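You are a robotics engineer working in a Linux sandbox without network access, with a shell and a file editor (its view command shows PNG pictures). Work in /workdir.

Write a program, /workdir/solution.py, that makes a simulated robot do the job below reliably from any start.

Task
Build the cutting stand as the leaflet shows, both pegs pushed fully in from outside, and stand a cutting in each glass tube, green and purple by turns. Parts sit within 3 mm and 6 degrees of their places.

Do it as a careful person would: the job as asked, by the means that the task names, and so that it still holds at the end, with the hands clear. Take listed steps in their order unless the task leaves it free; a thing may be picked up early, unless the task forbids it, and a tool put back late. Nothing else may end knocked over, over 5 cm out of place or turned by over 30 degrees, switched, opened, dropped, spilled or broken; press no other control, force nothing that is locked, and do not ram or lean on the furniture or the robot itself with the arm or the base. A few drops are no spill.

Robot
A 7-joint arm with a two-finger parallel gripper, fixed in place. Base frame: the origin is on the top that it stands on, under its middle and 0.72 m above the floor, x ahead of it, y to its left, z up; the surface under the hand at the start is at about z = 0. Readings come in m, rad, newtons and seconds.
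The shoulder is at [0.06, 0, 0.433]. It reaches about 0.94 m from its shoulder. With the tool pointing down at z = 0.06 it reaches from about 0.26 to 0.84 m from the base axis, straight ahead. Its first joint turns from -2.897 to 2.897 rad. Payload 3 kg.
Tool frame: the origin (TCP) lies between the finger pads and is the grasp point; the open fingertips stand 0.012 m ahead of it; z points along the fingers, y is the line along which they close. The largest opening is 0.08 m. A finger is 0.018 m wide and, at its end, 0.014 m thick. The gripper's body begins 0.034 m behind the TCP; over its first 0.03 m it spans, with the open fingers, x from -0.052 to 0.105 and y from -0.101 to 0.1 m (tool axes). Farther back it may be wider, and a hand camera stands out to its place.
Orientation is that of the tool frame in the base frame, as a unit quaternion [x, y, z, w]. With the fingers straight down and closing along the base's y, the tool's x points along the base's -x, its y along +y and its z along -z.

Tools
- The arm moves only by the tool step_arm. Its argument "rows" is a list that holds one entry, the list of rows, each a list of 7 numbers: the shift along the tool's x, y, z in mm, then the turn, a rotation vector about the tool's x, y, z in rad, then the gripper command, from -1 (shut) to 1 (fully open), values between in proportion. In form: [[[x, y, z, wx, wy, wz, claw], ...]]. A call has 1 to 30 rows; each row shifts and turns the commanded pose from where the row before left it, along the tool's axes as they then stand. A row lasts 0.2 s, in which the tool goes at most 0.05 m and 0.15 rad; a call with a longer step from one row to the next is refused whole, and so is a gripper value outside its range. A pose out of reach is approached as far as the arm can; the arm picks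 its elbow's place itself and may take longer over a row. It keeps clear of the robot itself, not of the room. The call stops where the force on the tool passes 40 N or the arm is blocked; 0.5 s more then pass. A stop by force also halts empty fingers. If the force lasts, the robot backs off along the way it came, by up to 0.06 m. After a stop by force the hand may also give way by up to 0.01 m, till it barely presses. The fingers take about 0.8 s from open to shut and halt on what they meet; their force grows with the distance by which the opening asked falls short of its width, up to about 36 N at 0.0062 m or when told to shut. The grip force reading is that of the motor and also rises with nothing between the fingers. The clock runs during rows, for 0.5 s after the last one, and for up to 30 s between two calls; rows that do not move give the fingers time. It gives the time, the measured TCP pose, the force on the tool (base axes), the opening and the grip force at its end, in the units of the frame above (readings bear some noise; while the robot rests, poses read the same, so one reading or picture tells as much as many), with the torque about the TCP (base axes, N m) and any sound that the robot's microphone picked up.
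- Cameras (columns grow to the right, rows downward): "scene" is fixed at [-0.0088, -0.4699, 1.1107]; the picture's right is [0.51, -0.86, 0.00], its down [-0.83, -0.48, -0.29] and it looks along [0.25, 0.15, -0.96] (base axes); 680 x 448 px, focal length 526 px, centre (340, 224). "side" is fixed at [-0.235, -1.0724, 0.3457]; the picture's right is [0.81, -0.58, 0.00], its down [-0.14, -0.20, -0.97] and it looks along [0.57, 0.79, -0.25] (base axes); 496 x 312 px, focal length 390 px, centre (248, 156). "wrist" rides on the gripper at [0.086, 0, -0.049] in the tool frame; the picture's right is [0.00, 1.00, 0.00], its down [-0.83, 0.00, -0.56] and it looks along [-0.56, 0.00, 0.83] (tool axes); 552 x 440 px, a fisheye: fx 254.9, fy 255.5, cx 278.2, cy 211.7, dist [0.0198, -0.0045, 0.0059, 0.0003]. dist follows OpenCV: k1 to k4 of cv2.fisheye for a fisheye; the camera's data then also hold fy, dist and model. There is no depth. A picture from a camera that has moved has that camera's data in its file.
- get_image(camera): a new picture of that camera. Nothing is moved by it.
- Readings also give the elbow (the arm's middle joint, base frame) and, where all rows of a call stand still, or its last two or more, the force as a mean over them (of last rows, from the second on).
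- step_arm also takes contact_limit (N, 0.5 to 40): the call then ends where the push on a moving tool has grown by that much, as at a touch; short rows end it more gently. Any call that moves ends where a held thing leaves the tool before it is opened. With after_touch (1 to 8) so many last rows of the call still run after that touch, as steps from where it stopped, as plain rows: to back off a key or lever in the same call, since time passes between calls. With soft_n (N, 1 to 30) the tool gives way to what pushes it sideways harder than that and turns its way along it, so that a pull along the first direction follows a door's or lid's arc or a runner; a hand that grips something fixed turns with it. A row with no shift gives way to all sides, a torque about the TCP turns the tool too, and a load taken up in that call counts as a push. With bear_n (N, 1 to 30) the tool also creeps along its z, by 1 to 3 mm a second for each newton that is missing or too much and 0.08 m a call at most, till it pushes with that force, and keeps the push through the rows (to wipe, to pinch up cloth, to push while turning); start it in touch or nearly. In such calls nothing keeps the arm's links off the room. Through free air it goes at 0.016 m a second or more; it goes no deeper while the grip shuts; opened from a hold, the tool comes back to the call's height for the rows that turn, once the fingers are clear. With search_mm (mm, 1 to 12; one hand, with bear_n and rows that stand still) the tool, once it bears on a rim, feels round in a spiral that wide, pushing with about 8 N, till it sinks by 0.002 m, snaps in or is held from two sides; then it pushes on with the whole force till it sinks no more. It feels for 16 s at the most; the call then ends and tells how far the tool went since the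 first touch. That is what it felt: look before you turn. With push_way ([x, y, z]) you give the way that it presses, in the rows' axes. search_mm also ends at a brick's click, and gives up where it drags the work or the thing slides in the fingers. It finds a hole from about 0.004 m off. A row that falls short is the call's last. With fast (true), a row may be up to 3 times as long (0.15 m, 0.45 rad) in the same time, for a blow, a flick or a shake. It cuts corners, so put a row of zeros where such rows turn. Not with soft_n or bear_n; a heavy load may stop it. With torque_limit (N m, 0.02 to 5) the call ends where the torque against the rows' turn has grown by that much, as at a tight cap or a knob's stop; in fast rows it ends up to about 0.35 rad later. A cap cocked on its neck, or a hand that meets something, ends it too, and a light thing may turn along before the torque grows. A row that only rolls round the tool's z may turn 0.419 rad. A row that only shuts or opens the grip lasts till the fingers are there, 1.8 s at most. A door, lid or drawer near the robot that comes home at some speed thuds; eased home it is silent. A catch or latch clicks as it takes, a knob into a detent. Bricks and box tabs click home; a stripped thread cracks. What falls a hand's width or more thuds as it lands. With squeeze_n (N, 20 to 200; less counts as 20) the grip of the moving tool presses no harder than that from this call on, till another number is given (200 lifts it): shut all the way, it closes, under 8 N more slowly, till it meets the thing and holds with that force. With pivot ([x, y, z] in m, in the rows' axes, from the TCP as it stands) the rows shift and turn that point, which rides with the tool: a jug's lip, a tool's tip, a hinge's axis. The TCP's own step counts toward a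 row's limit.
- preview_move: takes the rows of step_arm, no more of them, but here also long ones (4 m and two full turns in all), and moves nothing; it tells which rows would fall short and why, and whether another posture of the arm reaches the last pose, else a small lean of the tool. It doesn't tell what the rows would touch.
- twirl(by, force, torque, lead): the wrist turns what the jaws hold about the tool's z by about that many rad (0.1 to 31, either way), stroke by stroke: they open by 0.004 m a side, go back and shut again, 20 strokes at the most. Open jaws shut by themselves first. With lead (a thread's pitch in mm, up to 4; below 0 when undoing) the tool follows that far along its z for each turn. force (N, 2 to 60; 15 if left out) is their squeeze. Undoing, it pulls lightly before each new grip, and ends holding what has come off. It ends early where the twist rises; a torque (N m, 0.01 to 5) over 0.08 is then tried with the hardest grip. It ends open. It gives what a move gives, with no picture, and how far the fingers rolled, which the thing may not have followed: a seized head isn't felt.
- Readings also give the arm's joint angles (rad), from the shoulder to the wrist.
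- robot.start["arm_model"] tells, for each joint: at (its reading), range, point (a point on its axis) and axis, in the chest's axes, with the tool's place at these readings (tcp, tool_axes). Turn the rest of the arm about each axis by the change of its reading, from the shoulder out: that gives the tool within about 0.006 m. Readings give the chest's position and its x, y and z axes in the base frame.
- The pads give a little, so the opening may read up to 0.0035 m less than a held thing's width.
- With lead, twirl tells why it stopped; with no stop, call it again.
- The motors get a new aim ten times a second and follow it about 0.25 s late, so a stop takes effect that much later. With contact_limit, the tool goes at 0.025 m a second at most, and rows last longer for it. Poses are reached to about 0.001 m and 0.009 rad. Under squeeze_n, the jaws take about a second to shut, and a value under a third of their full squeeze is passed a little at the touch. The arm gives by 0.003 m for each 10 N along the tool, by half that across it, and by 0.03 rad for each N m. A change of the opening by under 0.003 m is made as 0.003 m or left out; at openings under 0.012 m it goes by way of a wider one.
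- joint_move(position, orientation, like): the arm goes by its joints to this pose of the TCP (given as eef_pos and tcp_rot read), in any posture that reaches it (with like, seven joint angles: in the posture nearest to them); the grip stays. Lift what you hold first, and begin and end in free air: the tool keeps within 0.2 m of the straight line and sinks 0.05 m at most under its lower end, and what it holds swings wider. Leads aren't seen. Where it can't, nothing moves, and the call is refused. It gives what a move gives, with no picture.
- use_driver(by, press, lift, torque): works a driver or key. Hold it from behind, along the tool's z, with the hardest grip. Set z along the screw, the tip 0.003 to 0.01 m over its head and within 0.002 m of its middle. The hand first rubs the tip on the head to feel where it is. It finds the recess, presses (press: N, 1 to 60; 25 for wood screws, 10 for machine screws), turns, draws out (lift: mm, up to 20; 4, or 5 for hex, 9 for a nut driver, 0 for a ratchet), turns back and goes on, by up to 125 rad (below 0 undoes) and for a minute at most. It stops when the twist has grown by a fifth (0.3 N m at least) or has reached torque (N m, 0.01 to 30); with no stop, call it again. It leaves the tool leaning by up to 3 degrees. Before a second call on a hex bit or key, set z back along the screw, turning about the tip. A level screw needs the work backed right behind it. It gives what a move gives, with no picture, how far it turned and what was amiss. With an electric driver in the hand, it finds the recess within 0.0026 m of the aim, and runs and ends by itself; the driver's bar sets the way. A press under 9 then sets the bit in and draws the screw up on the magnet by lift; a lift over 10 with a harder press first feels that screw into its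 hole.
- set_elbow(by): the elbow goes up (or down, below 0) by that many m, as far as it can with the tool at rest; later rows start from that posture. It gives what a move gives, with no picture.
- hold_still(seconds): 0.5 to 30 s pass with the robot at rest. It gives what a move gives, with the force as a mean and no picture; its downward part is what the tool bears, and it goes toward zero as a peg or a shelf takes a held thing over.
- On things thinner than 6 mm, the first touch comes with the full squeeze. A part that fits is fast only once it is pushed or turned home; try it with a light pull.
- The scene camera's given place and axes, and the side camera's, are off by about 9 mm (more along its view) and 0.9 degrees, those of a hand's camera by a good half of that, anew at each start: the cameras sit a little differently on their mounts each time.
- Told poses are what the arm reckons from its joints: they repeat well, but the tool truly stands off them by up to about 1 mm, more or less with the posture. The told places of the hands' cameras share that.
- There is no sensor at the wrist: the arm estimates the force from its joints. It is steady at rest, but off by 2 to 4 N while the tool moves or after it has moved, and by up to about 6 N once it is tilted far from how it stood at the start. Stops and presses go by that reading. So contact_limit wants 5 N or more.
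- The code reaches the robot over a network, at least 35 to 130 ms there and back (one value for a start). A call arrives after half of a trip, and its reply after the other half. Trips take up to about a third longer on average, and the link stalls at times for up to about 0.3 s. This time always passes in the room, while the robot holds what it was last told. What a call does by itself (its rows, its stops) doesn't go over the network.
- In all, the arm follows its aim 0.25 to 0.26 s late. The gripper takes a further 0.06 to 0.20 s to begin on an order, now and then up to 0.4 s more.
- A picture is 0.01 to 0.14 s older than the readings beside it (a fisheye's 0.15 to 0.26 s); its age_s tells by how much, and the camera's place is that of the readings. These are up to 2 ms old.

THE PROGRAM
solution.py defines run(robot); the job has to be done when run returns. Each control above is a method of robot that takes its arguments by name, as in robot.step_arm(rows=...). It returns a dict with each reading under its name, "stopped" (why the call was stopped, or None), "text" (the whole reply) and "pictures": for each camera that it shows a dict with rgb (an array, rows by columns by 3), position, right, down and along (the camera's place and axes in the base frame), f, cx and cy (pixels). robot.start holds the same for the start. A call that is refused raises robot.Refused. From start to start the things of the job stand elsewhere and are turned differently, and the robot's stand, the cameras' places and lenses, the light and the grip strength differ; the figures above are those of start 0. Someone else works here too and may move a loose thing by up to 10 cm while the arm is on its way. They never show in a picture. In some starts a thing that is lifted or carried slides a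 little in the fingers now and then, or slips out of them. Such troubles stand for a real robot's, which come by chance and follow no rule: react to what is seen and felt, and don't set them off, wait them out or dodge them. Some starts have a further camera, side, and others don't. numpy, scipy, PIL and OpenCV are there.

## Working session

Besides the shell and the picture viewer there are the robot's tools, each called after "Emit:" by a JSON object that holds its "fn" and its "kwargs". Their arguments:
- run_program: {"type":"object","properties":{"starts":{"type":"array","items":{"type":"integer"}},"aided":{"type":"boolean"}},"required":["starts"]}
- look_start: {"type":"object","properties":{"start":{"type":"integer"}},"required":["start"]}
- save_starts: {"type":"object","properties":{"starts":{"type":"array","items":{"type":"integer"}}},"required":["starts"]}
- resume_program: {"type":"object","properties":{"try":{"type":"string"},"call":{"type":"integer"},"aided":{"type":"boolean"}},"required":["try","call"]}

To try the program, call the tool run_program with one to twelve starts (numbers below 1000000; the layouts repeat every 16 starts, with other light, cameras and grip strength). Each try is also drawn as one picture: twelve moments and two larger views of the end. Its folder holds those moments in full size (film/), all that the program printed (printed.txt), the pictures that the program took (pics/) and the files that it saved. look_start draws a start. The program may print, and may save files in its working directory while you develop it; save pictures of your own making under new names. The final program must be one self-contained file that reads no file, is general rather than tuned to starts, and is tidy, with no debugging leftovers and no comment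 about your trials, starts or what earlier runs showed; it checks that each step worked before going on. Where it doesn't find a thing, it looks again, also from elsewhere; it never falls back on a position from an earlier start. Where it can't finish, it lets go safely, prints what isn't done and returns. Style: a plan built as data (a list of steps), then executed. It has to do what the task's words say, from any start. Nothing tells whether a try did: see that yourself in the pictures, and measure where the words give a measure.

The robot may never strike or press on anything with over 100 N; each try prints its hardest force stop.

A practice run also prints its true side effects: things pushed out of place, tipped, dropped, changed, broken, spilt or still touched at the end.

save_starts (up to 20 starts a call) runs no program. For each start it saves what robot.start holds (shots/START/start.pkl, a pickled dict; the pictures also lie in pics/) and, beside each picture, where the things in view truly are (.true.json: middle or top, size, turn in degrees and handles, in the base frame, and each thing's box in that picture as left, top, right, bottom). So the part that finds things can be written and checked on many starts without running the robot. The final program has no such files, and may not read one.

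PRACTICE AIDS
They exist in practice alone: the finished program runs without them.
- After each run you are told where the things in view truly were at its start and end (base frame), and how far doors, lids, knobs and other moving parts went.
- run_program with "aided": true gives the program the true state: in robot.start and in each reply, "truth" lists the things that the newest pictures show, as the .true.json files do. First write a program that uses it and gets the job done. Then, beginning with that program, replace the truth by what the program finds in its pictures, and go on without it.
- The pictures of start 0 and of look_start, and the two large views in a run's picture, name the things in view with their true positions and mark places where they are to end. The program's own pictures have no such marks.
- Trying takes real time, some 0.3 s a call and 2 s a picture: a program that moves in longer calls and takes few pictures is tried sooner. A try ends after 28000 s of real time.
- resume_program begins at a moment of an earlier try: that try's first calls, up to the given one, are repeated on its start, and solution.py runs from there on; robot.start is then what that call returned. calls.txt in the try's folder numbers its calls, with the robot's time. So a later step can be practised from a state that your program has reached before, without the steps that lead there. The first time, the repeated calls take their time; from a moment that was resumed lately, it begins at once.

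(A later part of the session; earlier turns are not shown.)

```bash
cd /workdir && cat src/75_work*
```

```text
# ---------------------------------------------------------------- handling the parts

PLACED = spread([2, 2, 1.2], [0.25, 0.25, 1])           # the stand, as a close picture may show it
RESTING = spread([3, 3, 1], [0.7, 0.7, 4])              # a loose part, likewise
IN_HAND = spread([0.45, 0.3, 0.45], 0.35)               # a held part, in the tool's axes
PLAY = {"end": spread([0.4, 0.4, 0.2], [0.3, 0.6, 1]), "rail": spread([0.4, 0.4, 0.2], [0.5, 0.1, 0.15]),
        "peg": spread([2, 0.4, 0.4], [4, 2, 2]), "tube": spread([0.6, 0.6, 0.5], [0.5, 0.5, 1])}
# How things may have moved since the last look: a loose part, the stand, a part in the fingers.
NUDGES = mixes([steps(12, 2), steps(12, 2), 0], [0, 0, steps(8, 2)])
SHOVES = mixes([steps(20, 1), steps(5, 1), 0], [0, 0, steps(1.5, 0.5)])
SLIDES = mixes([steps(6, 1), 0, steps(6, 1)], [0, steps(12, 0.5), 0])
# Pushed along its length, the stand leans on its loose ends before it slides.
LEANS = np.concatenate([shove @ (np.eye(4) + np.multiply.outer(steps(0.08, 0.01), np.outer([1, 0, 0, 0], [0, 0, 1, 0])))
                        for shove in mixes([steps(12, 1), steps(2, 1), 0], [0, 0, steps(0.5, 0.5)])])
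# The opening (m) and the squeeze (N) that a grip asks for. A stem is held by its give, as a shut grip would crush it.
CLASPS = collections.defaultdict(lambda: (0.0, 200), tube=(0.0, 25), cutting=(0.002, 200))


class Handler:
    """Takes parts, keeps track of them in the hand and lets them go."""

    def __init__(self, bench):
        self.bench, self.arm, self.base = bench, bench.arm, bench.base
        self.homes = {}         # where each part on the stand belongs, in the base's axes
        self.part = None        # the part in the hand ...
        self.grip = None        # ... the grip on it ...
        self.anchor = None      # ... and where it should be in the tool's axes
        self.view = None        # the last picture of the stand ...
        self.stand = None       # ... and its pose in it, with its lean
        self.way_out = []       # poses of the tool that lead back to free air
        self.missed = []        # things to be searched for
        self.close_ups = {}     # the last close pictures of the cutting that is to be taken next
        self.origins = {}       # where the things that may be slid aside stood at first
        self.snags = collections.Counter()      # how much oftener taking a part has failed than it was given more room

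    def lose(self, body, why, stray=30):
        """Notes that a thing has to be searched for, and gives the trouble that this is."""
        if body is self.part:
            self.part = None
        else:
            self.bench.suspect(body, stray)
        self.homes.pop(body, None)
        self.bench.lose(body)
        self.missed.append(body)
        return Trouble(f"the {body.name} {why}")

    def holding(self):
        arm = self.arm
        return arm.squeeze > 3 and arm.width > arm.opening + 0.0007 and abs(arm.width + 0.001 - self.grip.width) < 0.0035

    def check_hold(self):
        if self.part and not self.holding():
            raise self.lose(self.part, "slipped out of the fingers")

    def glide(self, corners, touch=12):
        arrived = self.arm.glide(corners, touch=touch, rest=True)
        self.check_hold()
        return arrived

    def leave(self):
        """Takes the hand back to free air."""
        way, self.way_out = self.way_out, []
        for T in way:
            if not any(self.glide([T], touch) for touch in (10, 20)):
                raise Trouble("the hand is caught")

    # ------------------------------------------------------------ looking

    def recognise(self, part, views):
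        """Measures where a loose part rests, and makes sure that the last of the views shows it there."""
        T, bodies = part.at(), self.bench.bodies
        if part.kind == "cutting":
            fit_cutting(part, views, bodies, spread([2, 2, 3], [1.5, 1.5, 10]))
            match = cutting_match(part, views[-1:], bodies)
        else:
            upright = inv(pose(T[:3, 3])) @ T
            match, _ = track(part, part.T, in_axes(T, RESTING), inv(upright) @ NUDGES @ upright, views, bodies)
        note("recognise", part.name, match, show(inv(T) @ part.at()))  # dev
        if match.share < 0.5 or match.count < 4:
            part.put(T)
            raise self.lose(part, "isn't where it was", 60)

    def examine(self, part):
        """Measures a loose part closely, from two sides."""
        views = []
        for _ in range(2):
            views.append(self.bench.look_at(self.bench.outline(part), 0.2, views, steep=0.4, stem=part.at()[:3, 2]))
        self.recognise(part, views)
        self.close_ups = {part: views}

    def measure_held(self, view):
        part, bodies, last = self.part, self.bench.bodies, self.part.T
        if part.kind == "cutting":
            part.T, views = self.anchor, [view, self.arm.look("scene")]
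            pads = frame(self.grip.T[2, 3] * EZ, EZ, np.cross(part.T[1, :3], EZ))
            wide = spread([1, 0.4, 2], [0.7, 2, 8])
            for widened in (wide, wide * [2, 1, 2, 1, 5, 2]):
                match = fit_cutting(part, views, bodies, widened, pads)
                if stem_shows(part, views, bodies, 1):
                    break
                part.T = self.anchor
            else:
                part.T = last
        else:
            pieces = len(view.edges(part, bodies))
            if pieces < 8:
                return
            sags = pose(np.outer(np.arange(0, 26, 0.5) * MM, unit(self.arm.T[2, :3] * [-1, 0, -1])))
            for slides in (sags, SLIDES)[part.kind == "peg":]:
                match, slid = track(part, self.anchor, in_axes(part.T, IN_HAND), inv(part.T) @ slides @ part.T,
                                    [view], bodies, doubt=0.12 + 4 / pieces)
                if slid:
                    self.anchor = part.T
                if match.share > 0.7:
                    break
        note("    held", round(match.share, 2), match.count, show(part.T @ self.grip.T))  # dev

    def measure(self):
        """Looks, and measures the part in the hand and the stand with what is on it. Tells whether the stand showed."""
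        view, bench, base = self.arm.look(), self.bench, self.base
        self.check_hold()
        if self.part:
            self.measure_held(view)
        jumps = LEANS if self.part and self.part.kind == "peg" else SHOVES
        riders = [(body, home, PLAY[body.kind]) for body, home in self.homes.items() if body.kind in PLAY]
        before = {body: body.T for body in bench.group(base)}
        match, jumped = track(base, bench.levelled(base), PLACED, jumps, [view], bench.bodies, riders)
        showed = match.share > 0.55 or match.count < 15
        if match.share <= 0.55:
            for body, T in before.items():
                body.T = T
        self.view, self.stand, (x, y, _, position) = view, base.T, base.T[:3].T
        base.T = frame(position, np.cross(x, y), x)
        note("    stand", round(match.share, 2), match.count, jumped, show(base.T), "lean", round(x @ self.stand[:3, 2] / DEG, 1))  # dev
        return showed

    def find_stand(self):
        """Makes sure that the stand is where it's thought to be, if need be by a look from elsewhere."""
        if not self.measure():
            last, q = self.base.T, self.arm.q
            trouble = self.lose(self.base, "has moved", 100)
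            self.tidy_up()
            if self.base not in self.bench.bodies or gap(last, self.base.T)[0] > 0.005 or gap(last, self.base.T)[1] > 2 * DEG:
                raise trouble
            self.bench.go(q)
            self.measure()

    # ------------------------------------------------------------ taking and letting go

    def come(self, q, opening):
        """Takes the empty hand to a posture, and sets its opening."""
        if opening < self.arm.opening:
            self.arm.jaws(opening)
        self.bench.go(q)
        if opening > self.arm.opening:
            self.arm.jaws(opening)

    def fetch(self, take):
        """Takes a part, unless a last look shows it too far from where the take was planned."""
        arm, part, grip = self.arm, take.part, take.grip
        planned = part.at() @ grip.T
        self.bench.tried.append(planned)
        self.come(take.q, grip.opening)
        views = self.close_ups.pop(part, []) + [arm.look()]
        self.recognise(part, views)
        tool = part.at() @ grip.T
        if part.kind in ("tube", "cutting"):
            tool = moved(planned, carry(part.at(), grip.T[2, 3] * EZ) - carry(planned @ inv(grip.T), grip.T[2, 3] * EZ))
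        distance, angle = gap(planned, tool)
        if distance > 0.005 or angle > 6 * DEG:
            self.close_ups = {part: views} if part.kind == "cutting" else {}
            self.bench.tried.pop()
            return
        self.way_out = shifted(tool, take.approach[::-1])
        self.snags[part] += 1
        self.glide(shifted(tool, take.approach + [0 * EZ]), 10)
        if gap(arm.T, tool)[0] > 0.003:
            raise self.lose(part, "couldn't be reached")
        arm.jaws(*CLASPS[part.kind])
        self.grip = grip
        note("width", arm.width, "squeeze", arm.squeeze, "off", show(inv(tool) @ arm.T))  # dev
        if not self.holding():
            arm.jaws(grip.opening)
            raise self.lose(part, "wasn't caught")
        self.anchor = pinched(part.kind, inv(arm.T) @ part.at(), grip)
        self.part, part.parent, part.T = part, arm.hand, self.anchor
        self.way_out = shifted(arm.aim, take.lift)
        self.leave()
        self.bench.tried.pop()
        self.snags[part] = 0

    def drag(self, body, slide):
        """Slides a large thing over the table."""
        arm, bench, self.grip = self.arm, self.bench, slide.grip
        self.come(slide.q, slide.grip.opening)
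        match, _ = track(body, bench.levelled(body), PLACED, NUDGES, [arm.look()], bench.bodies)
        note("drag", body.name, match, show(body.T), show(slide.goal))  # dev
        if match.share < 0.55:
            raise self.lose(body, "has moved", 100)
        tool = bench.levelled(body) @ slide.grip.T
        self.way_out = [moved(tool, 0.06 * EZ)]
        self.glide(self.way_out + [tool], 6)
        arm.jaws(*CLASPS[body.kind])
        note("width", arm.width, "squeeze", arm.squeeze, "off", show(inv(tool) @ arm.T))  # dev
        if self.holding():
            start = arm.T
            self.glide([slide.goal @ inv(bench.levelled(body)) @ arm.aim], 15)
            body.T = arm.T @ inv(start) @ body.T
        arm.jaws(slide.grip.opening)
        self.way_out = [moved(arm.aim, 0.06 * EZ)]
        self.lose(body, "was slid aside")

    def origin(self, body):
        return self.origins.setdefault(body, self.bench.levelled(body))

    def sweep(self, move):
        """Pushes a cutting aside with the fingertips; if they land on its stem, they roll it along."""
        arm, (above, down, across, up) = self.arm, move.tools
        self.bench.tried.append(down)
        self.come(move.q, 0.0)
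        self.way_out = [above]
        self.glide([above, down @ spot(0, 0, 1.5 * move.rolls)], 7)
        stroke = (across - down)[:3, 3]
        note("sweep", move.rolls, show(inv(down) @ arm.T), arm.force)  # dev
        if move.rolls:
            arm.wipe(stroke)
        else:
            self.glide([moved(arm.aim, stroke)], 8)
        note("swept", show(inv(across) @ arm.T), arm.force)  # dev
        arm.look()  # dev
        self.way_out = [moved(arm.aim, (up - across)[:3, 3])]

    def loosen(self, cutting):
        """Gives a cutting that the hand can't get at more room."""
        board = self.bench.board
        move, T = Loosener(self.bench, cutting).best(self.origin(board))
        self.snags[cutting] = max(self.snags[cutting] - 1, -1)
        if isinstance(move, Slide):
            self.drag(board, move)
        else:
            self.sweep(move)
        cutting.parent, cutting.T, self.close_ups = None, T, {}
        self.lose(cutting, "was moved aside", 40)

    def plan_put(self, seat):
        """How to put the held part at a seat; None if it can't be done with this grip."""
        return Planner(self.bench, self.part).best_put([self.grip._replace(T=inv(self.part.T))], seat)[1]

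    def release(self, retreat, parent=None):
        part, self.part = self.part, None
        part.ride(parent)
        self.arm.jaws(self.grip.opening)
        self.way_out = shifted(self.arm.aim, retreat)

    def sink(self, bottom):
        """Lowers the held tube to a height, and feels for the hole wherever it bears on a rim."""
        def short():
            return self.part.at()[2, 3] - bottom

        self.glide([moved(self.arm.aim, -(short() + 0.003) * EZ)], 7)
        stalls = 0
        for _ in range(5):
            before = short()
            note("  short", before / MM)  # dev
            if before < 0.002 or stalls == 2:
                break
            self.arm.feel(-EZ)
            self.check_hold()
            stalls += before - short() < 0.002
        if short() > 0.024:
            raise Trouble("the tube doesn't go in")

    def park(self):
        """Puts the held part down on the table."""
        part, put = self.part, self.plan_put(Planner(self.bench, self.part).parking())
        if put is None:
            raise Trouble(f"no place to put the {part.name} down")
        self.bench.go(put.q)
        self.check_hold()
        self.measure_held(self.arm.look())
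        tool = put.goal @ inv(part.T)
        self.way_out = shifted(tool, put.way)
        self.glide(self.way_out + [tool] * (part.kind != "tube"), 7)
        if part.kind == "tube":
            self.sink(put.goal[2, 3])
        self.release(put.retreat)
        self.leave()
        self.lose(part, "was put down")

    def let_go(self):
        """Puts down what is still in the hand, if need be straight below, and takes the hand clear."""
        with contextlib.suppress(*self.arm.mishaps):
            self.leave()
            if self.part:
                self.park()
        if self.part:
            above = self.arm.aim
            self.arm.glide([moved(above, -above[2, 3] * EZ)], touch=7)
            self.release([])
            self.arm.glide([above], touch=12)

    def tidy_up(self):
        """Takes the hand to free air, and finds what has been lost."""
        self.check_hold()
        self.leave()
        while self.missed:
            self.bench.search(self.missed.pop(0))

    def choose(self, parts, seat):
        """The best take of one of these parts, if any, and whether it leads to the seat or only to a better place."""
        for purpose in ("seat", "parking", "rescue"):
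            takes = []
            for part in parts:
                planner = Planner(self.bench, part, grazing=purpose == "rescue" and part.kind == "cutting")
                if part.kind != "cutting":
                    options = skewed_grips(part.kind) if purpose == "rescue" else grips(part.kind)
                elif purpose == "rescue":
                    options = scant_grips(part, planner.room, (0.8 + self.snags[part]) * MM)
                else:
                    options = stem_grips(part)
                takes.append(options and planner.best_take(options, seat if purpose == "seat" else planner.parking()))
            if any(takes):
                return min(filter(None, takes), key=lambda take: take.cost), purpose == "seat"
        return None, False

    def bring(self, name, seat):
        """Gets a part of this name into the hand, and gives the way to put it at the seat."""
        bench = self.bench
        for _ in range(14):
            self.tidy_up()
            if self.part:
                put = self.plan_put(seat) if self.part.name == name else None
                if put:
                    return put
                self.park()
                continue
            loose = [part for part in bench.parts if part.name == name and part not in self.homes]
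            known = [part for part in loose if part in bench.bodies]
            if not known and not bench.search(loose[0]):
                raise Trouble(f"the {name} is nowhere to be seen")
            known = known or loose[:1]
            take, direct = self.choose(known, seat)
            part = take.part if take else known[0]
            note("take", name, direct, take and (round(take.cost, 1), show(take.grip.T)))  # dev
            if part.kind == "cutting" and part not in self.close_ups:
                self.examine(part)
            elif take:
                self.fetch(take)
                if self.part and not direct:
                    self.park()
            elif part.kind == "cutting":
                self.loosen(part)
            else:
                raise Trouble(f"no way to take the {name}")
        raise Trouble(f"the {name} can't be brought to its place")
```

```bash
cd /workdir && cat src/80_job* src/90_run* devtail.py
```

```text
# ---------------------------------------------------------------- building the stand

# A mouth that a part's tips have to get into, in mm: how far before the part's place it lies, how far before it the
# part is lined up, how far past it the part is then sent, how far past it a tip must get to count as in, and the play
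# in the two directions across the way. Where the play is least, the tries are set off along a spiral with this stride.
Gate = collections.namedtuple("Gate", "mouth hover plunge passed play stride tries")
PECKS = [0.6 * np.sqrt(k) * heading(2.4 * k)[:2] for k in [0, *range(20)]]
PEG_TILT = spot(24, 0, 0) @ pose(turn=3 * DEG * EY) @ spot(-24, 0, 0)       # head up, as the end leans under the push
PEG_OUT = 1.2 * MM      # a peg that stands out farther is pressed again


def posed(goal, tips, shifts, lead):
    """The goal, turned and shifted so that its tips are off by these shifts; the leading tip exactly so."""
    points = carry(goal, tips)
    span = points[-1] - points[0]
    turn = np.cross(span, shifts[-1] - shifts[0]) / max(span @ span, 1e-9)
    return pose(points[lead] + shifts[lead], turn) @ pose(-points[lead]) @ goal


def seat_of(step, kind, base):
    """The poses in which a part fills a step's place, and the way there, in the base frame."""
    if kind == "peg":
        turns = pose(turn=np.outer(np.arange(4) * np.pi / 2, EX))
    else:
        turns = turned(np.arange(0, 360, 15 if kind == "tube" else 180) * DEG)

    def rigid(grip):
        return base @ step.place @ turns, np.zeros(len(turns))

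    def dropped(grip):
        """A cutting is let go with the fingers over the tube's rim, and best with its wide leaves across the stand."""
        low = grip.T[2, 3] / MM - fingertip(np.arccos(-grip.T[2, 2]) / DEG)
        ups, yaws = (a.ravel() for a in np.meshgrid(max(TUBE_LENGTH + 2 - low, 0) + np.array([0, 25]),
                                                    np.arange(24) * 15 * DEG - np.arctan2(-grip.T[0, 1], grip.T[1, 1])))
        return base @ step.place @ pose(np.outer(ups * MM, EZ), np.outer(yaws, EZ)), ups / 40 + 1.5 * np.sin(yaws) ** 2

    return Seat(dropped if kind == "cutting" else rigid, list(np.array(step.way) * MM @ base[:3, :3].T))


@functools.lru_cache(None)
def pushes():
    """Poses of the shut hand, in a peg's axes, in which a fingertip lies against its head."""
    found = []
    for yaw, tilt, roll in itertools.product(range(0, 360, 90), range(-15, 61, 15), steps(45, 15)):
        T = pose(turn=-tilt * DEG * EY) @ frame((0, 0, 0), -EZ, heading(yaw * DEG))
        corners = carry(T, FINGERTIPS)
        T = moved(T, np.array([-16 + 10 * min(tilt * DEG, 0), 0, -3.5 * (tilt <= 0)]) * MM - corners[np.argmax(corners[:, 0])] * [1, 0, 1])
        found.append(Grip(pose(turn=roll * DEG * EX) @ T, 0.0, 0.0, 0.0))
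    return found


class Builder(Handler):
    """The actions that the plan is made of."""

    def __init__(self, bench):
        super().__init__(bench)
        self.fumbles = 0        # how often the part in the hand has failed to go in

    def survey(self, step):
        self.bench.survey()

    def make_room(self, step):
        """Slides the base or the tray a little away from the robot if it stands too near for the hand to work there."""
        self.tidy_up()
        body = getattr(self.bench, step.part)
        for _ in range(2):
            slide = Planner(self.bench, body).elbow_room(self.origin(body), step.place)
            if slide:
                self.drag(body, slide)
                self.tidy_up()

    def occupant(self, step):
        """The part that has been put at a step's place, if any."""
        return next((part for part, home in self.homes.items()
                     if part.name == step.part and np.linalg.norm((home - step.place)[:3, 3]) < 0.015), None)

    def misses(self, goal):
        """How far the held part's tips are from where they'd be at a goal, in the base's axes."""
        tips = np.array(TIPS[self.part.kind]) * MM
        return carry(inv(self.stand) @ self.part.at(), tips) - carry(goal, tips)

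    def tool_for(self, goal):
        """The tool's pose that has the held part at a goal in the base's axes."""
        return self.base.T @ goal @ inv(self.part.T)

    def line_up_at(self, goal, lead, axis, tolerances):
        """Brings the held part to a goal in free air, till the picture shows its leading tip there."""
        tip, axes = np.array(TIPS[self.part.kind][lead]) * MM, self.base.T[:3, :3]
        for _ in range(3):
            self.arm.land(self.tool_for(goal), carry(self.part.T, tip), axes @ axis, tolerances @ axes.T)
            self.measure()
            note("  before", self.misses(goal).ravel() / MM)  # dev
            if np.linalg.norm(tolerances @ self.misses(goal)[lead]) < 1.6:
                break

    def feed(self, goal, axis, gate, aside):
        """Gets the held part's tips through a gate, one after the other. aside keeps where each of them went in."""
        tips = np.array(TIPS[self.part.kind]) * MM
        across = np.array([v for v in np.eye(3) if abs(v @ axis) < 0.5])
        tolerances = across / (0.55 * MM * np.array(gate.play))[:, None]
        strides = np.equal(gate.play, min(gate.play)) * gate.stride * MM
        stroke, centres = (gate.hover + gate.plunge) * MM, aside.copy()
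        pecks, waiting = [iter(PECKS[:gate.tries]) for _ in tips], np.ones(len(tips), bool)
        while waiting.any():
            lead = np.argmin(np.linalg.norm(carry(self.part.T, tips), axis=1) + ~waiting)
            peck = next(pecks[lead], None)
            if peck is None:
                raise Trouble(f"the {self.part.name} doesn't go in")
            aside[lead] = centres[lead] + strides * peck @ across
            heights = (gate.mouth + gate.hover) * MM + stroke * np.where(waiting, np.arange(len(tips)) != lead, -1)
            before = posed(goal, tips, aside + np.outer(heights, axis), lead)
            note("  gate", gate.mouth, "tip", lead, aside[lead] / MM)  # dev
            self.line_up_at(before, lead, axis, tolerances)
            self.glide([moved(self.arm.aim, -stroke * self.base.T[:3, :3] @ axis)], 7)
            self.measure()
            note("  inside", self.misses(moved(goal, gate.mouth * MM * axis)).ravel() / MM)  # dev
            waiting = self.misses(goal) @ axis > (gate.mouth - gate.passed) * MM

    def send_home(self, goal, axis, gates):
        """Feeds the held part through the gates, and on to its goal as far as it goes without force."""
        tips = np.array(TIPS[self.part.kind]) * MM
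        aside = np.zeros_like(tips)
        if self.part.kind == "tube":
            self.line_up_at(moved(goal, (CUP_DEPTH + TOP_SEAT + RAIL_THICK + 5) * MM * EZ), 0, axis, np.array([EX, EY]) / (0.6 * MM))
            self.sink((self.base.T @ goal)[2, 3])
            return
        for gate in gates:
            self.feed(goal, axis, gate, aside)
        if self.part.kind == "cutting":
            sunk = self.glide([moved(self.arm.aim, -(self.misses(goal)[0] @ axis) * EZ)], 7)
            if not sunk and self.misses(goal)[0] @ axis > 0.02:
                raise Trouble("the cutting doesn't go down its tube")
        for _ in range(3 * (self.part.kind not in ("peg", "cutting"))):
            if (self.misses(goal) @ axis).max() < 1.5 * MM:
                break
            self.arm.aim = blend(self.arm.aim, self.arm.T, 0.4)
            self.glide([self.tool_for(posed(goal, tips, aside, 0))], 7)
            self.measure()
            note("  home", self.misses(goal).ravel() / MM)  # dev

    def install(self, step):
        """Puts a part in its place, unless one sits there already."""
        self.tidy_up()
        if self.occupant(step):
            self.inspect(self.occupant(step), step)
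            return
        if self.part and self.fumbles > (self.part.kind not in ("peg", "cutting")):
            self.park()
        self.fumbles *= self.part is not None
        kind = next(part.kind for part in self.bench.parts if part.name == step.part)
        if self.base not in self.bench.bodies and not self.bench.search(self.base):
            raise Trouble("the stand is nowhere to be seen")
        put = self.bring(step.part, seat_of(step, kind, self.base.T))
        part, goal, way = self.part, inv(self.base.T) @ put.goal, np.array(step.way) * MM
        self.bench.go(put.q)
        self.find_stand()
        self.fumbles += 1
        self.way_out = [self.tool_for(moved(goal, shift)) for shift in way[::-1]]
        self.glide(self.way_out[::-1], 10)
        axis = unit(way[-1])
        raised = (goal - step.place)[:3, 3] @ axis / MM
        tilt = step.place @ PEG_TILT @ inv(step.place) if kind == "peg" else np.eye(4)
        self.send_home(tilt @ goal, axis, [gate._replace(mouth=gate.mouth - raised) for gate in step.gates])
        self.release(put.retreat, self.base)
        self.homes[part] = moved(goal, -raised * MM * axis)
        self.leave()
        self.inspect(part, step)

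    def sight(self, part, axis):
        """Measures a part on the stand, which may stand out along an axis; gives its match."""
        home, bench, views = self.homes[part], self.bench, []
        for _ in range(3):
            if views or part.kind in ("peg", "cutting"):
                bench.go(bench.vantage(bench.outline(part), 0.2, views, steep=0.3, stem=EZ if part.kind == "cutting" else None))
            self.find_stand()
            views.append(self.view)
            if part.kind == "cutting":
                part.T, changes = home, twirls(range(0, 50, 5))
                part.T = home @ changes[likeness(part, changes, views).argmax()]
                match = fit_cutting(part, views, bench.bodies, spread([4, 4, 6], [4, 4, 30]))
            else:
                part.T, outs = home, inv(home) @ pose(np.outer(np.arange(25) * MM, axis)) @ home
                match, _ = track(part, home, PLAY[part.kind], outs, views, bench.bodies)
            note("  sight", part.name, match, show(inv(home) @ part.T))  # dev
            if match.share > 0.55 and match.count >= 10 and len(views) > (part.kind == "cutting"):
                return
        raise self.lose(part, "doesn't show on the stand")

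    def inspect(self, part, step):
        """Makes sure that a part sits in its place."""
        axis = unit(step.way[-1])
        self.sight(part, axis)
        tips = np.array(TIPS[part.kind]) * MM
        off = carry(part.T, tips) - carry(self.homes[part], tips)
        if part.kind == "peg":
            self.press(part, step)
        elif part.kind == "cutting":
            mouth = carry(part.T, (TUBE_LENGTH - 3) * MM * EZ) - step.place[:3, 3]
            if np.linalg.norm(mouth[:2]) > (TUBE_RADIUS + 2) * MM or off[0] @ axis > 0.04:
                raise self.lose(part, "isn't in its tube")
        elif np.linalg.norm(off, axis=1).max() > 2.2 * MM:
            del self.homes[part]
            raise Trouble(f"the {part.name} doesn't sit right")

    def press(self, peg, step):
        """Pushes a peg fully in with a fingertip. A head that hangs before the rail's end is lifted on the way."""
        axis = unit(step.way[-1])
        for beyond in (6, 8, 10, None):
            out = (peg.T - step.place)[:3, 3] @ axis
            note("  peg out", out / MM)  # dev
            if out < PEG_OUT:
                return
            start = [(out + 0.008) * axis + height * EZ for height in (0.035, 0)]
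            seat = Seat(lambda grip: ([self.base.T @ step.place], [0.0]), list(start @ self.base.T[:3, :3].T))
            push, put = Planner(self.bench, peg).best_put(pushes(), seat)
            if put is None or beyond is None:
                break
            self.come(put.q, 0.0)
            self.find_stand()
            up = (out > 0.011) * 0.003 * EZ
            shifts = start + [(out - 0.003) * axis, (out - 0.004) * axis + up, up - beyond * MM * axis]
            tools = [self.base.T @ moved(step.place, shift) @ push.T for shift in shifts]
            self.way_out = tools[1::-1]
            self.glide(tools, 10)
            self.leave()
            self.sight(peg, axis)
        raise Trouble("the peg doesn't go fully in")


# ---------------------------------------------------------------- the plan

# A step: what it's called, its action, the part, the part's place in the base's axes, the way there as shifts in mm,
# and the gates on that way.
Step = collections.namedtuple("Step", "text action part place way gates", defaults=[None] * 4)


def snug(mouth, play):
    """The gate of a wooden joint."""
    return Gate(mouth, 3.5, 5, 2.5, play, min(play), 20)


LOCK_RAIL = [Step("peg fully in its end", Builder.install, "peg", spot(side * 123.9, 0, PEG_HEIGHT, 90 + 90 * side),
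                  [(side * 34, 0, 35), (side * 34, 0, 0)],
                  [Gate(24, 4, 12, 3.5, (0.9, 0.9), 1.5, 7), Gate(14, 3, 16, 4, (0.9, 0.9), 0.9, 5)])
             for side in (1, -1)]
STAND_CUTTINGS = [Step(f"{colour} cutting in tube {tube + 1}", Builder.install, f"{colour} cutting",
                       spot(-HOLES[tube], 0, 4 - CUP_DEPTH), [(0, 0, 135)], [Gate(TUBE_LENGTH - 4, 12, 20, 10, (4, 4), 5, 6)])
                  for tube, colour in enumerate(("green", "purple", "green", "purple", "green"))]

# The stages in their order; within a stage, a step that fails is tried again after the others.
PLAN = [
    [Step("survey of the table", Builder.survey)],
    [Step("room round the base", Builder.make_room, "base", [(-170, 0), (0, 0), (170, 0)])],
    [Step("end in the base", Builder.install, "end", spot(x, 0, 0), [(0, 0, 50)], [snug(TENON, (0.6, 0.6))])
     for x in (END_AT, -END_AT)],
    [Step("room round the tray", Builder.make_room, "tray", [(-112, -92), (-67, -92), (-40, 0), (40, 0), (-40, 87), (40, 87)])],
    [Step("lower rail on the ends", Builder.install, "lower rail", spot(0, 0, LOW_SEAT + 5), [(0, 0, 105)],
          [snug(END_TOP - LOW_SEAT, (0.55, 3)), snug(TOP_SEAT - LOW_SEAT, (2, 0.45))])],
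    [Step("top rail on the ends", Builder.install, "top rail", spot(0, 0, TOP_SEAT + 5), [(0, 0, 63)],
          [snug(END_TOP - TOP_SEAT, (0.55, 1.5))])],
    LOCK_RAIL,
    [Step(f"tube {tube + 1} in the stand", Builder.install, "tube", spot(-x, 0, -CUP_DEPTH), [(0, 0, 135)], [])
     for tube, x in enumerate(HOLES)],
    STAND_CUTTINGS,
    LOCK_RAIL + STAND_CUTTINGS,
]
TRIES = 5


def work_through(stage, builder):
    """Carries out the steps of a stage; gives those that failed for good."""
    queue, failed = collections.deque((step, 1) for step in stage), []
    while queue:
        step, tries = queue.popleft()
        checkpoint(builder, step)  # dev
        try:
            step.action(builder, step)
        except builder.arm.mishaps as trouble:
            isinstance(trouble, Trouble) or print(_tb.format_exc())  # dev
            print(f"{step.text}: {trouble}")
            if tries < TRIES:
                queue.append((step, tries + 1))
            else:
                failed.append(step)
    return failed


def run(robot):
    builder = Builder(Bench(Arm(robot)))
    for index, stage in enumerate(PLAN):
        failed = work_through(stage, builder)
        if failed:
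            builder.let_go()
            undone = failed + [step for later in PLAN[index + 1:-1] for step in later]
            print("Not done: " + "; ".join(step.text for step in undone))
            break
    else:
        print("The stand is built, with a cutting in each tube.")


# dev recorder
import pickle as _pickle, time as _time, traceback as _tb
np.set_printoptions(precision=2, suppress=True, linewidth=200)
_S = {'n': 0, 'bench': None, 't': 0}
import builtins as _bi, warnings as _w; _w.simplefilter("ignore", UserWarning)
def _log(*a):
    with open('log.txt', 'a') as f: _bi.print(*a, file=f)
_OUT = []
def print(*a):
    _log('!!', *a); _OUT.append(' '.join(map(str, a)))
def show(T): return np.concatenate([T[:3, 3] * 1000, Rotation.from_matrix(T[:3, :3]).as_euler('xyz', degrees=True)]).round(2)
def _state(bench):
    every = list(dict.fromkeys(bench.bodies + bench.parts)); w = _S.get('worker')
    return dict(known=[b in bench.bodies for b in every], homes=[(every.index(b), T) for b, T in w.homes.items()], opening=bench.arm.opening,
                grip=None if w.grip is None else tuple(w.grip), anchor=w.anchor, way_out=w.way_out, step=_S.get('step'), aim=bench.arm.aim,
                bodies=[(b.name, b.kind, b.colour, b.at().copy(), b.T.copy(), b.parent.name if b.parent else None) for b in every],
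                mounts={k: m.T.copy() for k, m in bench.arm.mounts.items()}, tool=bench.arm.T.copy())
def note(*a):
    _log(f'[{_S["n"]}]', *a)
    if _S['bench'] is not None:
        with open('notes.pkl', 'ab') as f: _pickle.dump((_S['n'], str(a[0]), _state(_S['bench'])), f)
_CAP = 9
def checkpoint(worker, step):
    if len(_OUT) > _CAP: raise RuntimeError('cap')
    _S['bench'] = worker.bench; _S['worker'] = worker; _S['step'] = [(i, j) for i, st in enumerate(PLAN) for j, x in enumerate(st) if x is step][0]
    note('=== step', step[0], 't', _S['t'], 'cpu', round(_time.process_time()))
class _Rec:
    def __init__(s, r):
        s.r, s.start, s.Refused, s.f = r, r.start, r.Refused, open('rec.pkl', 'wb')
        _pickle.dump(('start', {}, dict(r.start)), s.f)
    def __getattr__(s, name):
        def call(**kw):
            _S['n'] += 1
            try:
                out = getattr(s.r, name)(**kw)
            except s.Refused as e:
                _pickle.dump((name, kw, str(e)), s.f); s.f.flush(); _log(f'  [{_S["n"]}] REFUSED {name}: {e}'); raise
            _pickle.dump((name, kw, dict(out)), s.f); s.f.flush()
            _S['t'] = out.get('time_s', _S['t'])
            if name != 'get_image' and out.get('stopped'): _log(f'  [{_S["n"]}] STOP {out["stopped"].replace("stopped in ", "").replace(": the force on the tool changed by as much as was asked; the commanded pose now lies on the row" + chr(39) + "s line, as far along as the tool got", " touch")} F={out.get("force")}')
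            if name != 'get_image' and 'sound' in out.get('text', ''): _log(f'  [{_S["n"]}]', [l for l in out['text'].split('\n') if 'sound' in l])
            return out
        return call
_run = run
def run(robot):
    t = _time.time()
    try:
        _run(_Rec(robot))
    except Exception:
        print(_tb.format_exc())
    _bi.print(len(_OUT), 'messages; last:', ' | '.join(x[-400:] if 'Traceback' in x else x[:90] for x in _OUT[-2:]), 'real', round(_time.time() - t))
```

```bash
cd /workdir && cat t24.py dev.py lg.sh mkres.py restore.py ov.py && ls && nproc
```

```text
from dev import *
def bench_at(run,n):
    L,N=run_data(run); st=[x for x in N if x[0]<=n][-1][2]
    m=n
    while isinstance(L[m][2],str) or 'eef_pos' not in L[m][2]: m-=1
    class R: start=dict(L[m][2]); Refused=Trouble
    R.start['pictures']=L[0][2]['pictures']
    arm=Arm(R); arm.first={c:View(p,arm.mounts[c],toolof(L[0][2]),.08) for c,p in L[0][2]['pictures'].items()}
    bench=Bench(arm); w=Builder(bench)
    for k,T in st['mounts'].items(): arm.mounts[k].T=T
    pool=[bench.board,bench.tray,bench.base,bench.leaflet,bench.counter]+bench.parts+bench.bodies
    by={'hand':arm.hand,'board':bench.board,'tray':bench.tray,'base':bench.base,None:None}
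    every=[]; bench.bodies=[]
    for (name,kind,col,W,T,par),known in zip(st['bodies'],st['known']):
        c=[b for b in pool if b.name==name]
        if c: b=c[0]; pool.remove(b)
        else: b=Body(name,cutting_shape(),kind=kind,colour=col); bench.parts.append(b)
        b.T,b.parent=T,by[par]; every.append(b)
        if known: bench.bodies.append(b)
        if par=='hand': w.part=b
    arm.opening=st['opening']; w.anchor=st['anchor']; w.way_out=st['way_out']
    if st['grip']: w.grip=Grip(*st['grip'])
    for k,T in st['homes']: w.homes[every[k]]=T
    return w
if __name__=='__main__':
    w=bench_at('013_start4',574); b=w.bench; L,_=run_data('013_start4')
    for n in range(568,575): print(n,show(toolof(L[n][2])),np.array(L[n][2]['joint angles']),L[n][2]['stopped'])
    q=np.array(L[569][2]['joint angles']); room=b.room(); loads=b.loads()
    print(show(forward(q)[0]), room.arm_gap(q[None],loads), room.load_gap(forward(q[None])[0],loads))
    step=PLAN[5][3]; put=w.plan_put(seat_of(step,'tube',b.base.T)); print(put.q, show(forward(put.q)[0]))
    print(room.arm_gap(put.q[None],loads), room.load_gap(forward(put.q[None])[0],loads))
    print(list(itertools.islice(room.routes(q,put.q,loads),2)))
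import glob,pickle,sys,json,time
_src=''.join(open(f).read() for f in sorted(glob.glob('/workdir/src/*.py')))
exec(compile(_src,'solution_dev','exec'))
from sheet import sheet
from PIL import Image
np.set_printoptions(precision=3,suppress=True,linewidth=170)
def draw(view,bodies,others=(),zoom=2,gain=1.0,flip=True,crop=None):
    im=cv2.resize(np.clip(view.rgb*gain,0,255).astype(np.uint8),None,fx=zoom,fy=zoom,interpolation=cv2.INTER_CUBIC)
    for b in bodies:
        P=view.edges(b,list(bodies)+list(others))
        held=b.chain()[-1].name=='hand'
        if getattr(b,'colour',None) is not None:
            P=np.array([[0,0,z] for z in range(0,158,6)]+[[0,y,132] for y in (-34,-22,-10,10,22,34)])*MM
            P=np.repeat(carry(b.at(view.tool),P)[:,None],5,1)
        if not len(P): continue
        uv=(view.project(P)+.5)*zoom-.5
        for u in uv[:,2]:
            if np.abs(u).max()<1e4: cv2.circle(im,tuple(int(x*16) for x in u),12 if zoom>1 else 6,(255,0,0) if held or getattr(b,'colour',None) else (0,255,0),-1,cv2.LINE_AA,4)
    if crop is not None: im=im[crop[1]*zoom:crop[3]*zoom,crop[0]*zoom:crop[2]*zoom]
    return im[::-1,::-1] if flip and view.dist is not None else im
def toolof(o):
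    T=pose(o['eef_pos']); T[:3,:3]=Rotation.from_quat(o['tcp_rot']).as_matrix(); return T
def P(x,y,z,yaw): return pose([x,y,z],[0,0,yaw*DEG])
def show(T): return np.concatenate([T[:3,3]*1000,Rotation.from_matrix(T[:3,:3]).as_euler('xyz',degrees=True)]).round(2)
def orth(view,T,xr,yr,res,grid=10,gain=1.0):
    """plane z=0 of pose T; ranges in mm; y up"""
    from PIL import ImageDraw
    xs=np.arange(xr[0],xr[1],res);ys=np.arange(yr[1],yr[0],-res)
    X,Y=np.meshgrid(xs,ys)
    uv=view.project(carry(T,np.stack([X,Y,0*X],-1)*MM)).astype(np.float32)
    im=np.clip(cv2.remap(view.rgb,uv[...,0],uv[...,1],cv2.INTER_CUBIC)*gain,0,255).astype(np.uint8)
    if grid:
        I=Image.fromarray(im);D=ImageDraw.Draw(I,'RGBA')
        for x in np.arange(np.ceil(xr[0]/grid)*grid,xr[1],grid):
            c=(x-xr[0])/res; D.line([(c,0),(c,len(ys))],fill=(0,255,255,45)); D.text((c+1,0),f'{x:.0f}',fill=(255,255,0))
        for y in np.arange(np.ceil(yr[0]/grid)*grid,yr[1],grid):
            c=(yr[1]-y)/res; D.line([(0,c),(len(xs),c)],fill=(0,255,255,45)); D.text((0,c),f'{y:.0f}',fill=(255,255,0))
        im=np.array(I)
    return im
def true_bodies(s):
    from util import truth
    t=truth(s); g=lambda n:[x for x in t if x['name']==n]
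    out={}
    b=g('cutting stand base')[0]; out['base']=Body('base',base_shape(),P(*b['centre'][:2],.022,b['yaw']))
    lo=np.array(g('lower rail')[0]['centre']); 
    if g('top rail'): y=unit((np.array(g('top rail')[0]['centre'])-lo)*[1,1,0])
    else: y=unit((lo-np.array(b['centre']))*[1,1,0])
    yw=g('lower rail')[0]['yaw']
    if heading((yw+90)*DEG)@y<0: yw+=180
    T=P(lo[0],lo[1],0,yw); out['tray']=Body('tray',tray_shape(),T)
    out['low']=Body('low',rail_shape(40.6),T@pose([0,0,.02])); out['top']=Body('top',rail_shape(28.8),T@pose([0,.087,.02]))
    for k,x in enumerate((5,85)): out[f'end{k}']=Body('end',end_shape(),T@P(x*MM,-.09,.026,90))
    for k,x in enumerate((-112,-67)): out[f'peg{k}']=Body('peg',peg_shape(),T@P(x*MM,-.0926,.015,90))
    tb=np.array([x['centre'] for x in g('glass tube')]); c=tb.mean(0); x=unit(tb[-1]-tb[0])
    if x@(c-lo)<0: x=-x
    T=frame([c[0],c[1],0],EZ,x); out['board']=Body('board',board_shape(),T)
    for k in range(5):
        out[f'tube{k}']=Body('tube',tube_shape(),T@pose([(k-2)*.05,0,.008]))
    return out
def records(run):
    f=open(sorted(glob.glob(f'/workdir/runs/{run}*/rec.pkl'))[0],'rb'); out=[]
    while True:
        try: out.append(pickle.load(f))
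        except Exception: return out
class EndOfReplay(BaseException): pass
class Replay:
    class Refused(Exception): pass
    def __init__(s,run,stop=None):
        s.L=records(run); s.start=s.L[0][2]; s.n=0; s.stop=stop
    def __getattr__(s,name):
        def call(**kw):
            s.n+=1
            if s.n>=len(s.L) or (s.stop and s.n>s.stop): raise EndOfReplay()
            n,k,o=s.L[s.n]
            if n!=name: print('DIVERGED at',s.n,n,name); raise EndOfReplay()
            if isinstance(o,str): raise s.Refused(o)
            return o
        return call
RUNS={0:'005_start0',7:'005_start7',**{s:f'006_start{s}' for s in (1,2,3,4,5,6,8)},**{s:f'007_start{s}' for s in range(9,16)}}
class PicArm(Arm):
    """plays back only the pictures of a run"""
    def __init__(s,run):
        s.L=records(run)
        class R: start=s.L[0][2]; Refused=Trouble
        Arm.__init__(s,R)
        s.pics={c:[o for n,k,o in s.L[1:] if n=='get_image' and k['camera']==c] for c in ('wrist','scene')}
        s.prev={id(o):p for (_,_,p),(n,k,o) in zip(s.L,s.L[1:])}
    def glide(s,*a,**k): return True
    def look(s,camera='wrist'):
        o=s.pics[camera].pop(0); r=o
        while 'eef_pos' not in r: r=s.prev[id(r)]
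        s._note(r); v=s._view(camera,o['pictures'][camera]); s.hand.T=v.tool; return v
class PicBench(Bench):
    def look_at(s,*a,**k): return s.arm.look()
def surveyed(s):
    """bench with saved survey result and the survey's views"""
    b=PicBench(PicArm(RUNS[s])); a=b.arm
    T,M=pickle.load(open(f'/workdir/v/survey{s}.pkl','rb'))
    for n in T: getattr(b,n).T=T[n]
    for k in M: a.mounts[k].T=M[k]
    for x in (b.board,b.tray,b.base): b.bodies+=b.group(x)
    b.bodies+=[b.leaflet,b.counter]; b.counter.ride(None)
    views=[a.look() for _ in range(len(a.pics['wrist']))]
    a.look('scene'); views.append(a.look('scene'))
    return b,views
def tile(ims,cols):
    h=max(i.shape[0] for i in ims); w=max(i.shape[1] for i in ims)
    out=np.zeros((h*-(-len(ims)//cols),w*cols,3),np.uint8)
    for k,i in enumerate(ims): out[k//cols*h:k//cols*h+i.shape[0],k%cols*w:k%cols*w+i.shape[1]]=i
    return out
def save(im,name): Image.fromarray(np.ascontiguousarray(im)).save(f'/workdir/v/{name}.png')
def note(*a): pass
SHAPES={'table':table_shape,'mounting':mounting_shape,'board':board_shape,'tray':tray_shape,'base':base_shape,'leaflet':leaflet_shape,'counter':counter_shape,
 'lower rail':lambda:rail_shape(40.6),'top rail':lambda:rail_shape(28.8),'end':end_shape,'peg':peg_shape,'tube':tube_shape,'green cutting':cutting_shape,'purple cutting':cutting_shape}
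def notes(run):
    f=open(sorted(glob.glob(f'/workdir/runs/{run}*/notes.pkl'))[0],'rb'); out=[]
    while True:
        try: out.append(pickle.load(f))
        except Exception: return out
@functools.lru_cache(2)
def run_data(run): return records(run),notes(run)
def view_at(run,n,mounts):
    L,_=run_data(run)
    while L[n][0]!='get_image': n-=1
    m=n
    while isinstance(L[m][2],str) or 'eef_pos' not in L[m][2]: m-=1
    cam=L[n][1]['camera']; mt=Mount(); mt.T=mounts.get(cam,np.eye(4))
    return View(L[n][2]['pictures'][cam],mt,toolof(L[m][2]),round(L[m][2]['width'],3))
def state_at(run,n,first=True):
    """view of the picture at or before call n, and the bodies as noted first at or after n"""
    L,N=run_data(run); c=[x for x in N if x[0]>=n]; st=c[0][2] if first else [x for x in c if x[0]==c[0][0]][-1][2]
    v=view_at(run,n,st['mounts']); hand=Body('hand',None,v.tool); B=[]
    for name,kind,col,W,T,par in st['bodies']:
        if name not in SHAPES: continue
        b=Body(name,SHAPES[name](),W,kind=kind,colour=col); b.par=par
        if par=='hand': b.parent=hand; b.T=T
        B.append(b)
    for b in B:
        if b.par and b.par!='hand': b.ride([x for x in B if x.name==b.par][0])
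    return v,B
#!/bin/bash
# lg.sh run from to : compact log
f=$(ls -d /workdir/runs/$1*|head -1); f=$( [ -f $f/log.txt ] && echo $f/log.txt || echo $f/printed.txt )
sed -E 's/t=[0-9.]+ step_arm stopped: stopped in (row [0-9]+): the force on the tool changed.*got/STOP \1/; s/Match\(share=([0-9]\.[0-9]{1,2})[0-9]*, count=([0-9]+)\)/\1 \2/; s/Match\(share=np.float64\(([0-9]\.[0-9]{1,2})[0-9]*\), count=([0-9]+)\)/\1 \2/; s/ +/ /g; s/\[ /[/g; s/ \]/]/g' $f | awk -v a=${2:-0} -v b=${3:-99999} '{ if (match($0,/^ ?\[[0-9]+\]/)) { n=substr($0,RSTART,RLENGTH); gsub(/[^0-9]/,"",n); n+=0 } if (n>=a && n<=b) print }'
"""python mkres.py run n extra.py : dev build that restores the bench as noted at call n, then runs go(worker) of extra.py"""
import sys,pickle,base64,subprocess,glob
run,n,extra=sys.argv[1],int(sys.argv[2]),sys.argv[3]
f=open(sorted(glob.glob(f'/workdir/runs/{run}*/notes.pkl'))[0],'rb'); N=[]
while True:
    try: N.append(pickle.load(f))
    except Exception: break
st=[x for x in N if x[0]<=n][-1]
print('state from note',st[0],st[1])
code=f'''
import base64 as _b64
_STATE=_pickle.loads(_b64.b64decode({base64.b64encode(pickle.dumps(st[2]))!r}))
'''+open('/workdir/restore.py').read()+open(extra).read()
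open('/tmp/extra_res.py','w').write(code)
subprocess.run(['/workdir/build.sh','dev','/tmp/extra_res.py'])
def restore(robot):
    r = robot.hold_still(seconds=0.5)
    robot.start = dict(r); robot.start['pictures'] = {c: robot.get_image(camera=c)['pictures'][c] for c in ('wrist', 'scene')}
    arm = Arm(robot); bench = Bench(arm); w = Builder(bench)
    for k, T in _STATE['mounts'].items(): arm.mounts[k].T = T
    pool = [bench.board, bench.tray, bench.base, bench.leaflet, bench.counter] + bench.parts + bench.bodies
    by = {'hand': arm.hand, 'board': bench.board, 'tray': bench.tray, 'base': bench.base, None: None}
    every = []; bench.bodies = []
    for (name, kind, col, W, T, par), known in zip(_STATE['bodies'], _STATE['known']):
        c = [b for b in pool if b.name == name]
        if c: b = c[0]; pool.remove(b)
        else: b = Body(name, cutting_shape(), kind=kind, colour=col); bench.parts.append(b)
        b.T, b.parent = T, by[par]; every.append(b)
        if known: bench.bodies.append(b)
        if par == 'hand': w.part = b
    arm.opening = _STATE['opening']; w.anchor = _STATE['anchor']; w.way_out = _STATE['way_out']
    if _STATE['grip']: w.grip = Grip(*_STATE['grip'])
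    for k, T in _STATE['homes']: w.homes[every[k]] = T
    _S['bench'] = bench; _S['worker'] = w
    return w
def carry_on(w, stages=99):
    i, j = _STATE['step']
    for stage in ([PLAN[i][j:]] + PLAN[i + 1:])[:stages]:
        if work_through(stage, w): print('FAILED'); break
def go(w): carry_on(w)
def _run(robot):
    go(restore(robot))
def truths(robot, cams=('wrist', 'scene')):
    out = {}
    for c in cams:
        for t in robot.get_image(camera=c).get('truth', []):
            out[(t['name'], tuple(t['centre']))] = t
    return list(out.values())
from dev import *
run=sys.argv[1]; ims=[]; zoom=2; crop=None; cols=2; raw=False
for a in sys.argv[2:]:
    if a[0]=='z': zoom=int(a[1:]); continue
    if a[0]=='c': crop=list(map(int,a[1:].split(','))); continue
    if a[0]=='k': cols=int(a[1:]); continue
    if a=='raw': raw=not raw; continue
    if a[0]=='@': run=a[1:]; continue
    v,B=state_at(run,int(a))
    sh=[b for b in B if b.kind in('base','end','rail','peg','tube','cutting','board','tray')]
    im=np.ascontiguousarray(draw(v,[] if raw else sh,[b for b in B if b not in sh],zoom,gain=min(2.5,110/np.median(v.rgb)),crop=crop))
    cv2.putText(im,a,(8,25),0,.8,(255,255,0),2); ims.append(im)
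save(tile(ims,cols),'ov')
ba0.py
ba1.py
build.sh
cal0.npy
cal7.npy
dev.py
devtail.py
dims.py
dims2.py
dims3.py
ed.py
fit7.pkl
kin.py
lg.sh
lib0.py
mkres.py
ov.py
pics
py
restore.py
runs
scenecal.pkl
sheet.py
shots
solution.py
src
src_008
src_018
src_024
start0
t1.py
t10.py
t11.py
t12.py
t13.py
t14.py
t15.py
t16.py
t17.py
t18.py
t19.py
t2.py
t20.py
t21.py
t22.py
t23.py
t24.py
t25.py
t26.py
t27.py
t28.py
t29.py
t3.py
t30.py
t31.py
t32.py
t33.py
t34.py
t35.py
t36.py
t37.py
t38.py
t39.py
t4.py
t40.py
t41.py
t42.py
t43.py
t44.py
t45.py
t46.py
t5.py
t6.py
t7.py
t8.py
t9.py
top.py
util.py
v
x1.py
x2.py
x3.py
x4.py
x5.py
2
```

```bash
cd /workdir && ./lg.sh 024_start7 285 330 | cut -c1-220 | head -60; echo ------; ./lg.sh 024_start8 195 210 | cut -c1-260 | head -30; echo -----; ./lg.sh 024_start8 440 490 | cut -c1-260 | head -50
```

```text
[287] stand 0.84 385 False [370.86 72.03 21.96 -0.09 -0.24 59.1] lean 0.0
[294] stand 0.8 340 False [371.09 71.52 22.65 -0.12 0.15 58.97] lean 0.0
[294] sight peg 0.80 23 [-0.68 0.05 0.01 -0.79 0.4 0.26]
[294] peg out 0.6829926282772986
[294] === step tube 1 in the stand t 466.3 cpu 69
[294] take tube True 1.8 [0. 0. 102. 180. 15. -30.]
[298] recognise tube 0.78 23 [0.37 -0.86 0.06 -0.12 0.13 -0.]
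[300] width 0.0245 squeeze 20.4 off [0.21 0.32 0.31 0.05 -0.02 0.15]
!! tube 1 in the stand: no free way for the arm
[302] === step tube 2 in the stand t 487.5 cpu 71
!! tube 2 in the stand: no free way for the arm
[302] === step tube 3 in the stand t 487.5 cpu 71
!! tube 3 in the stand: no free way for the arm
[302] === step tube 4 in the stand t 487.5 cpu 71
!! tube 4 in the stand: no free way for the arm
[302] === step tube 5 in the stand t 487.5 cpu 71
!! tube 5 in the stand: no free way for the arm
[302] === step tube 1 in the stand t 487.5 cpu 71
!! tube 1 in the stand: no free way for the arm
[302] === step tube 2 in the stand t 487.5 cpu 71
!! tube 2 in the stand: no free way for the arm
[302] === step tube 3 in the stand t 487.5 cpu 71
!! tube 3 in the stand: no free way for the arm
[302] === step tube 4 in the stand t 487.5 cpu 71
!! tube 4 in the stand: no free way for the arm
[302] === step tube 5 in the stand t 487.5 cpu 71
!! tube 5 in the stand: no free way for the arm
!! Traceback (most recent call last):
 File "solution.py", line 2575, in run
 _run(_Rec(robot))
 ~~~~^^^^^^^^^^^^^
 File "solution.py", line 2518, in run
 failed = work_through(stage, builder)
 File "solution.py", line 2502, in work_through
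 checkpoint(builder, step) # dev
 ~~~~~~~~~~^^^^^^^^^^^^^^^
 File "solution.py", line 2551, in checkpoint
 if len(_OUT) > _CAP: raise RuntimeError('cap')
 ^^^^^^^^^^^^^^^^^^^^^^^^^
RuntimeError: cap

------
[196] recognise peg 0.87 38 [-0.71 -0.02 0.21 -0.01 0.03 0.24]
[198] width 0.0134 squeeze 28.9 off [-0.01 -0.01 0.22 -0.05 -0.07 -0.11]
 [202] REFUSED joint_move: it found no way there; nothing moved
 [203] REFUSED joint_move: it found no way there; nothing moved
 [205] REFUSED joint_move: it found no way there; nothing moved
!! peg fully in its end: no free way for the arm
[205] === step peg fully in its end t 330.2 cpu 57
[209] held 0.64 36 [-0.07 0.47 -1.39 -0.01 -8.89 0.02]
[209] stand 0.79 92 False [263.64 -108.47 21.82 0.02 -0.01 -114.65] lean -0.0
[210] gate 23.999999999999986 tip 0 [0. 0. 0.]
-----
[440] held 0.84 49 [-0.34 0.38 -0.2 0.76 0.42 -1.78]
[440] stand 0.7 312 False [248.08 -139.21 21.95 -0.22 -0.13 -115.4] lean -0.0
[440] before [-0.15 0.16 0.36]
 [441] STOP row 9 touch F=[1.9, 0.7, 2.1]
[441] short -1.2425394004892918
[444] stand 0.77 356 False [248.63 -139.19 21.7 -0.15 -0.05 -115.38] lean -0.0
[444] sight tube 0.74 22 [-0.03 0.22 -0.04 -0.3 0.03 -0.]
[444] === step tube 4 in the stand t 707.5 cpu 96
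[444] take tube True 2.0 [0. 0. 102. 180. 15. -150.]
[447] recognise tube 0.87 27 [0.99 -0.54 0.77 -0.09 0.25 0.]
[449] width 0.0246 squeeze 23.1 off [0.22 0.25 0.18 -0.09 -0.06 0.05]
!! tube 4 in the stand: no free way for the arm
[451] === step tube 5 in the stand t 724.1 cpu 97
[455] held 0.79 44 [-0.36 0.4 -0.38 0.09 0.37 -0.05]
[455] stand 0.78 351 False [248.81 -139.65 21.59 0.09 0.03 -115.33] lean 0.0
[457] land [0.11 -0.29]
[458] held 0.84 44 [-0.1 0.42 -0.45 0.09 0.3 -0.05]
[458] stand 0.75 370 False [248.92 -140.03 20.73 0.13 0.02 -115.35] lean -0.0
[458] before [-0.49 -0.24 0.9]
 [459] STOP row 2 touch F=[3.1, 0.4, -0.2]
[459] short 74.00439043561596
[460] short -2.4901120392693614
[463] stand 0.77 344 False [248.51 -139.92 21.5 -0.08 0.06 -115.31] lean 0.0
[463] sight tube 0.61 15 [-0.05 0.04 -0.07 -0.07 -0.07 0.]
[463] === step tube 4 in the stand t 765.3 cpu 99
[463] take tube True 2.1 [0. 0. 102. 180. 15. 30.]
[467] recognise tube 0.75 27 [-1.85 -1.93 -0. 0.3 -0.08 0.]
[469] width 0.0246 squeeze 23.0 off [-0.19 -0.49 0.13 0.04 -0.17 0.07]
!! tube 4 in the stand: no free way for the arm
[471] === step tube 4 in the stand t 786.5 cpu 99
!! tube 4 in the stand: no free way for the arm
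[471] === step tube 4 in the stand t 786.5 cpu 99
!! tube 4 in the stand: no free way for the arm
[471] === step tube 4 in the stand t 786.5 cpu 100
!! tube 4 in the stand: no free way for the arm
[474] held 0.65 44 [-0.13 0.48 -0.6 0.13 0.43 -0.12]
 [476] STOP row 9 touch F=[0.2, 1.1, -0.5]
[476] short 37.25209218822953
 [477] STOP row 2: it sank and bears again, or is held from two sides; the commanded pose is now the measured one F=[0.8, -0.1, -1.0]
[477] short 6.863095573616589
 [478] STOP row 2: it sank and bears again, or is held from two sides; the commanded pose is now the measured one F=[1.4, -0.8, 1.0]
[478] short -0.9250189559327718
!! Not done: tube 4 in the stand; green cutting in tube 1; purple cutting in tube 2; green cutting in tube 3; purple cutting in tube 4; green cutting in tube 5
```

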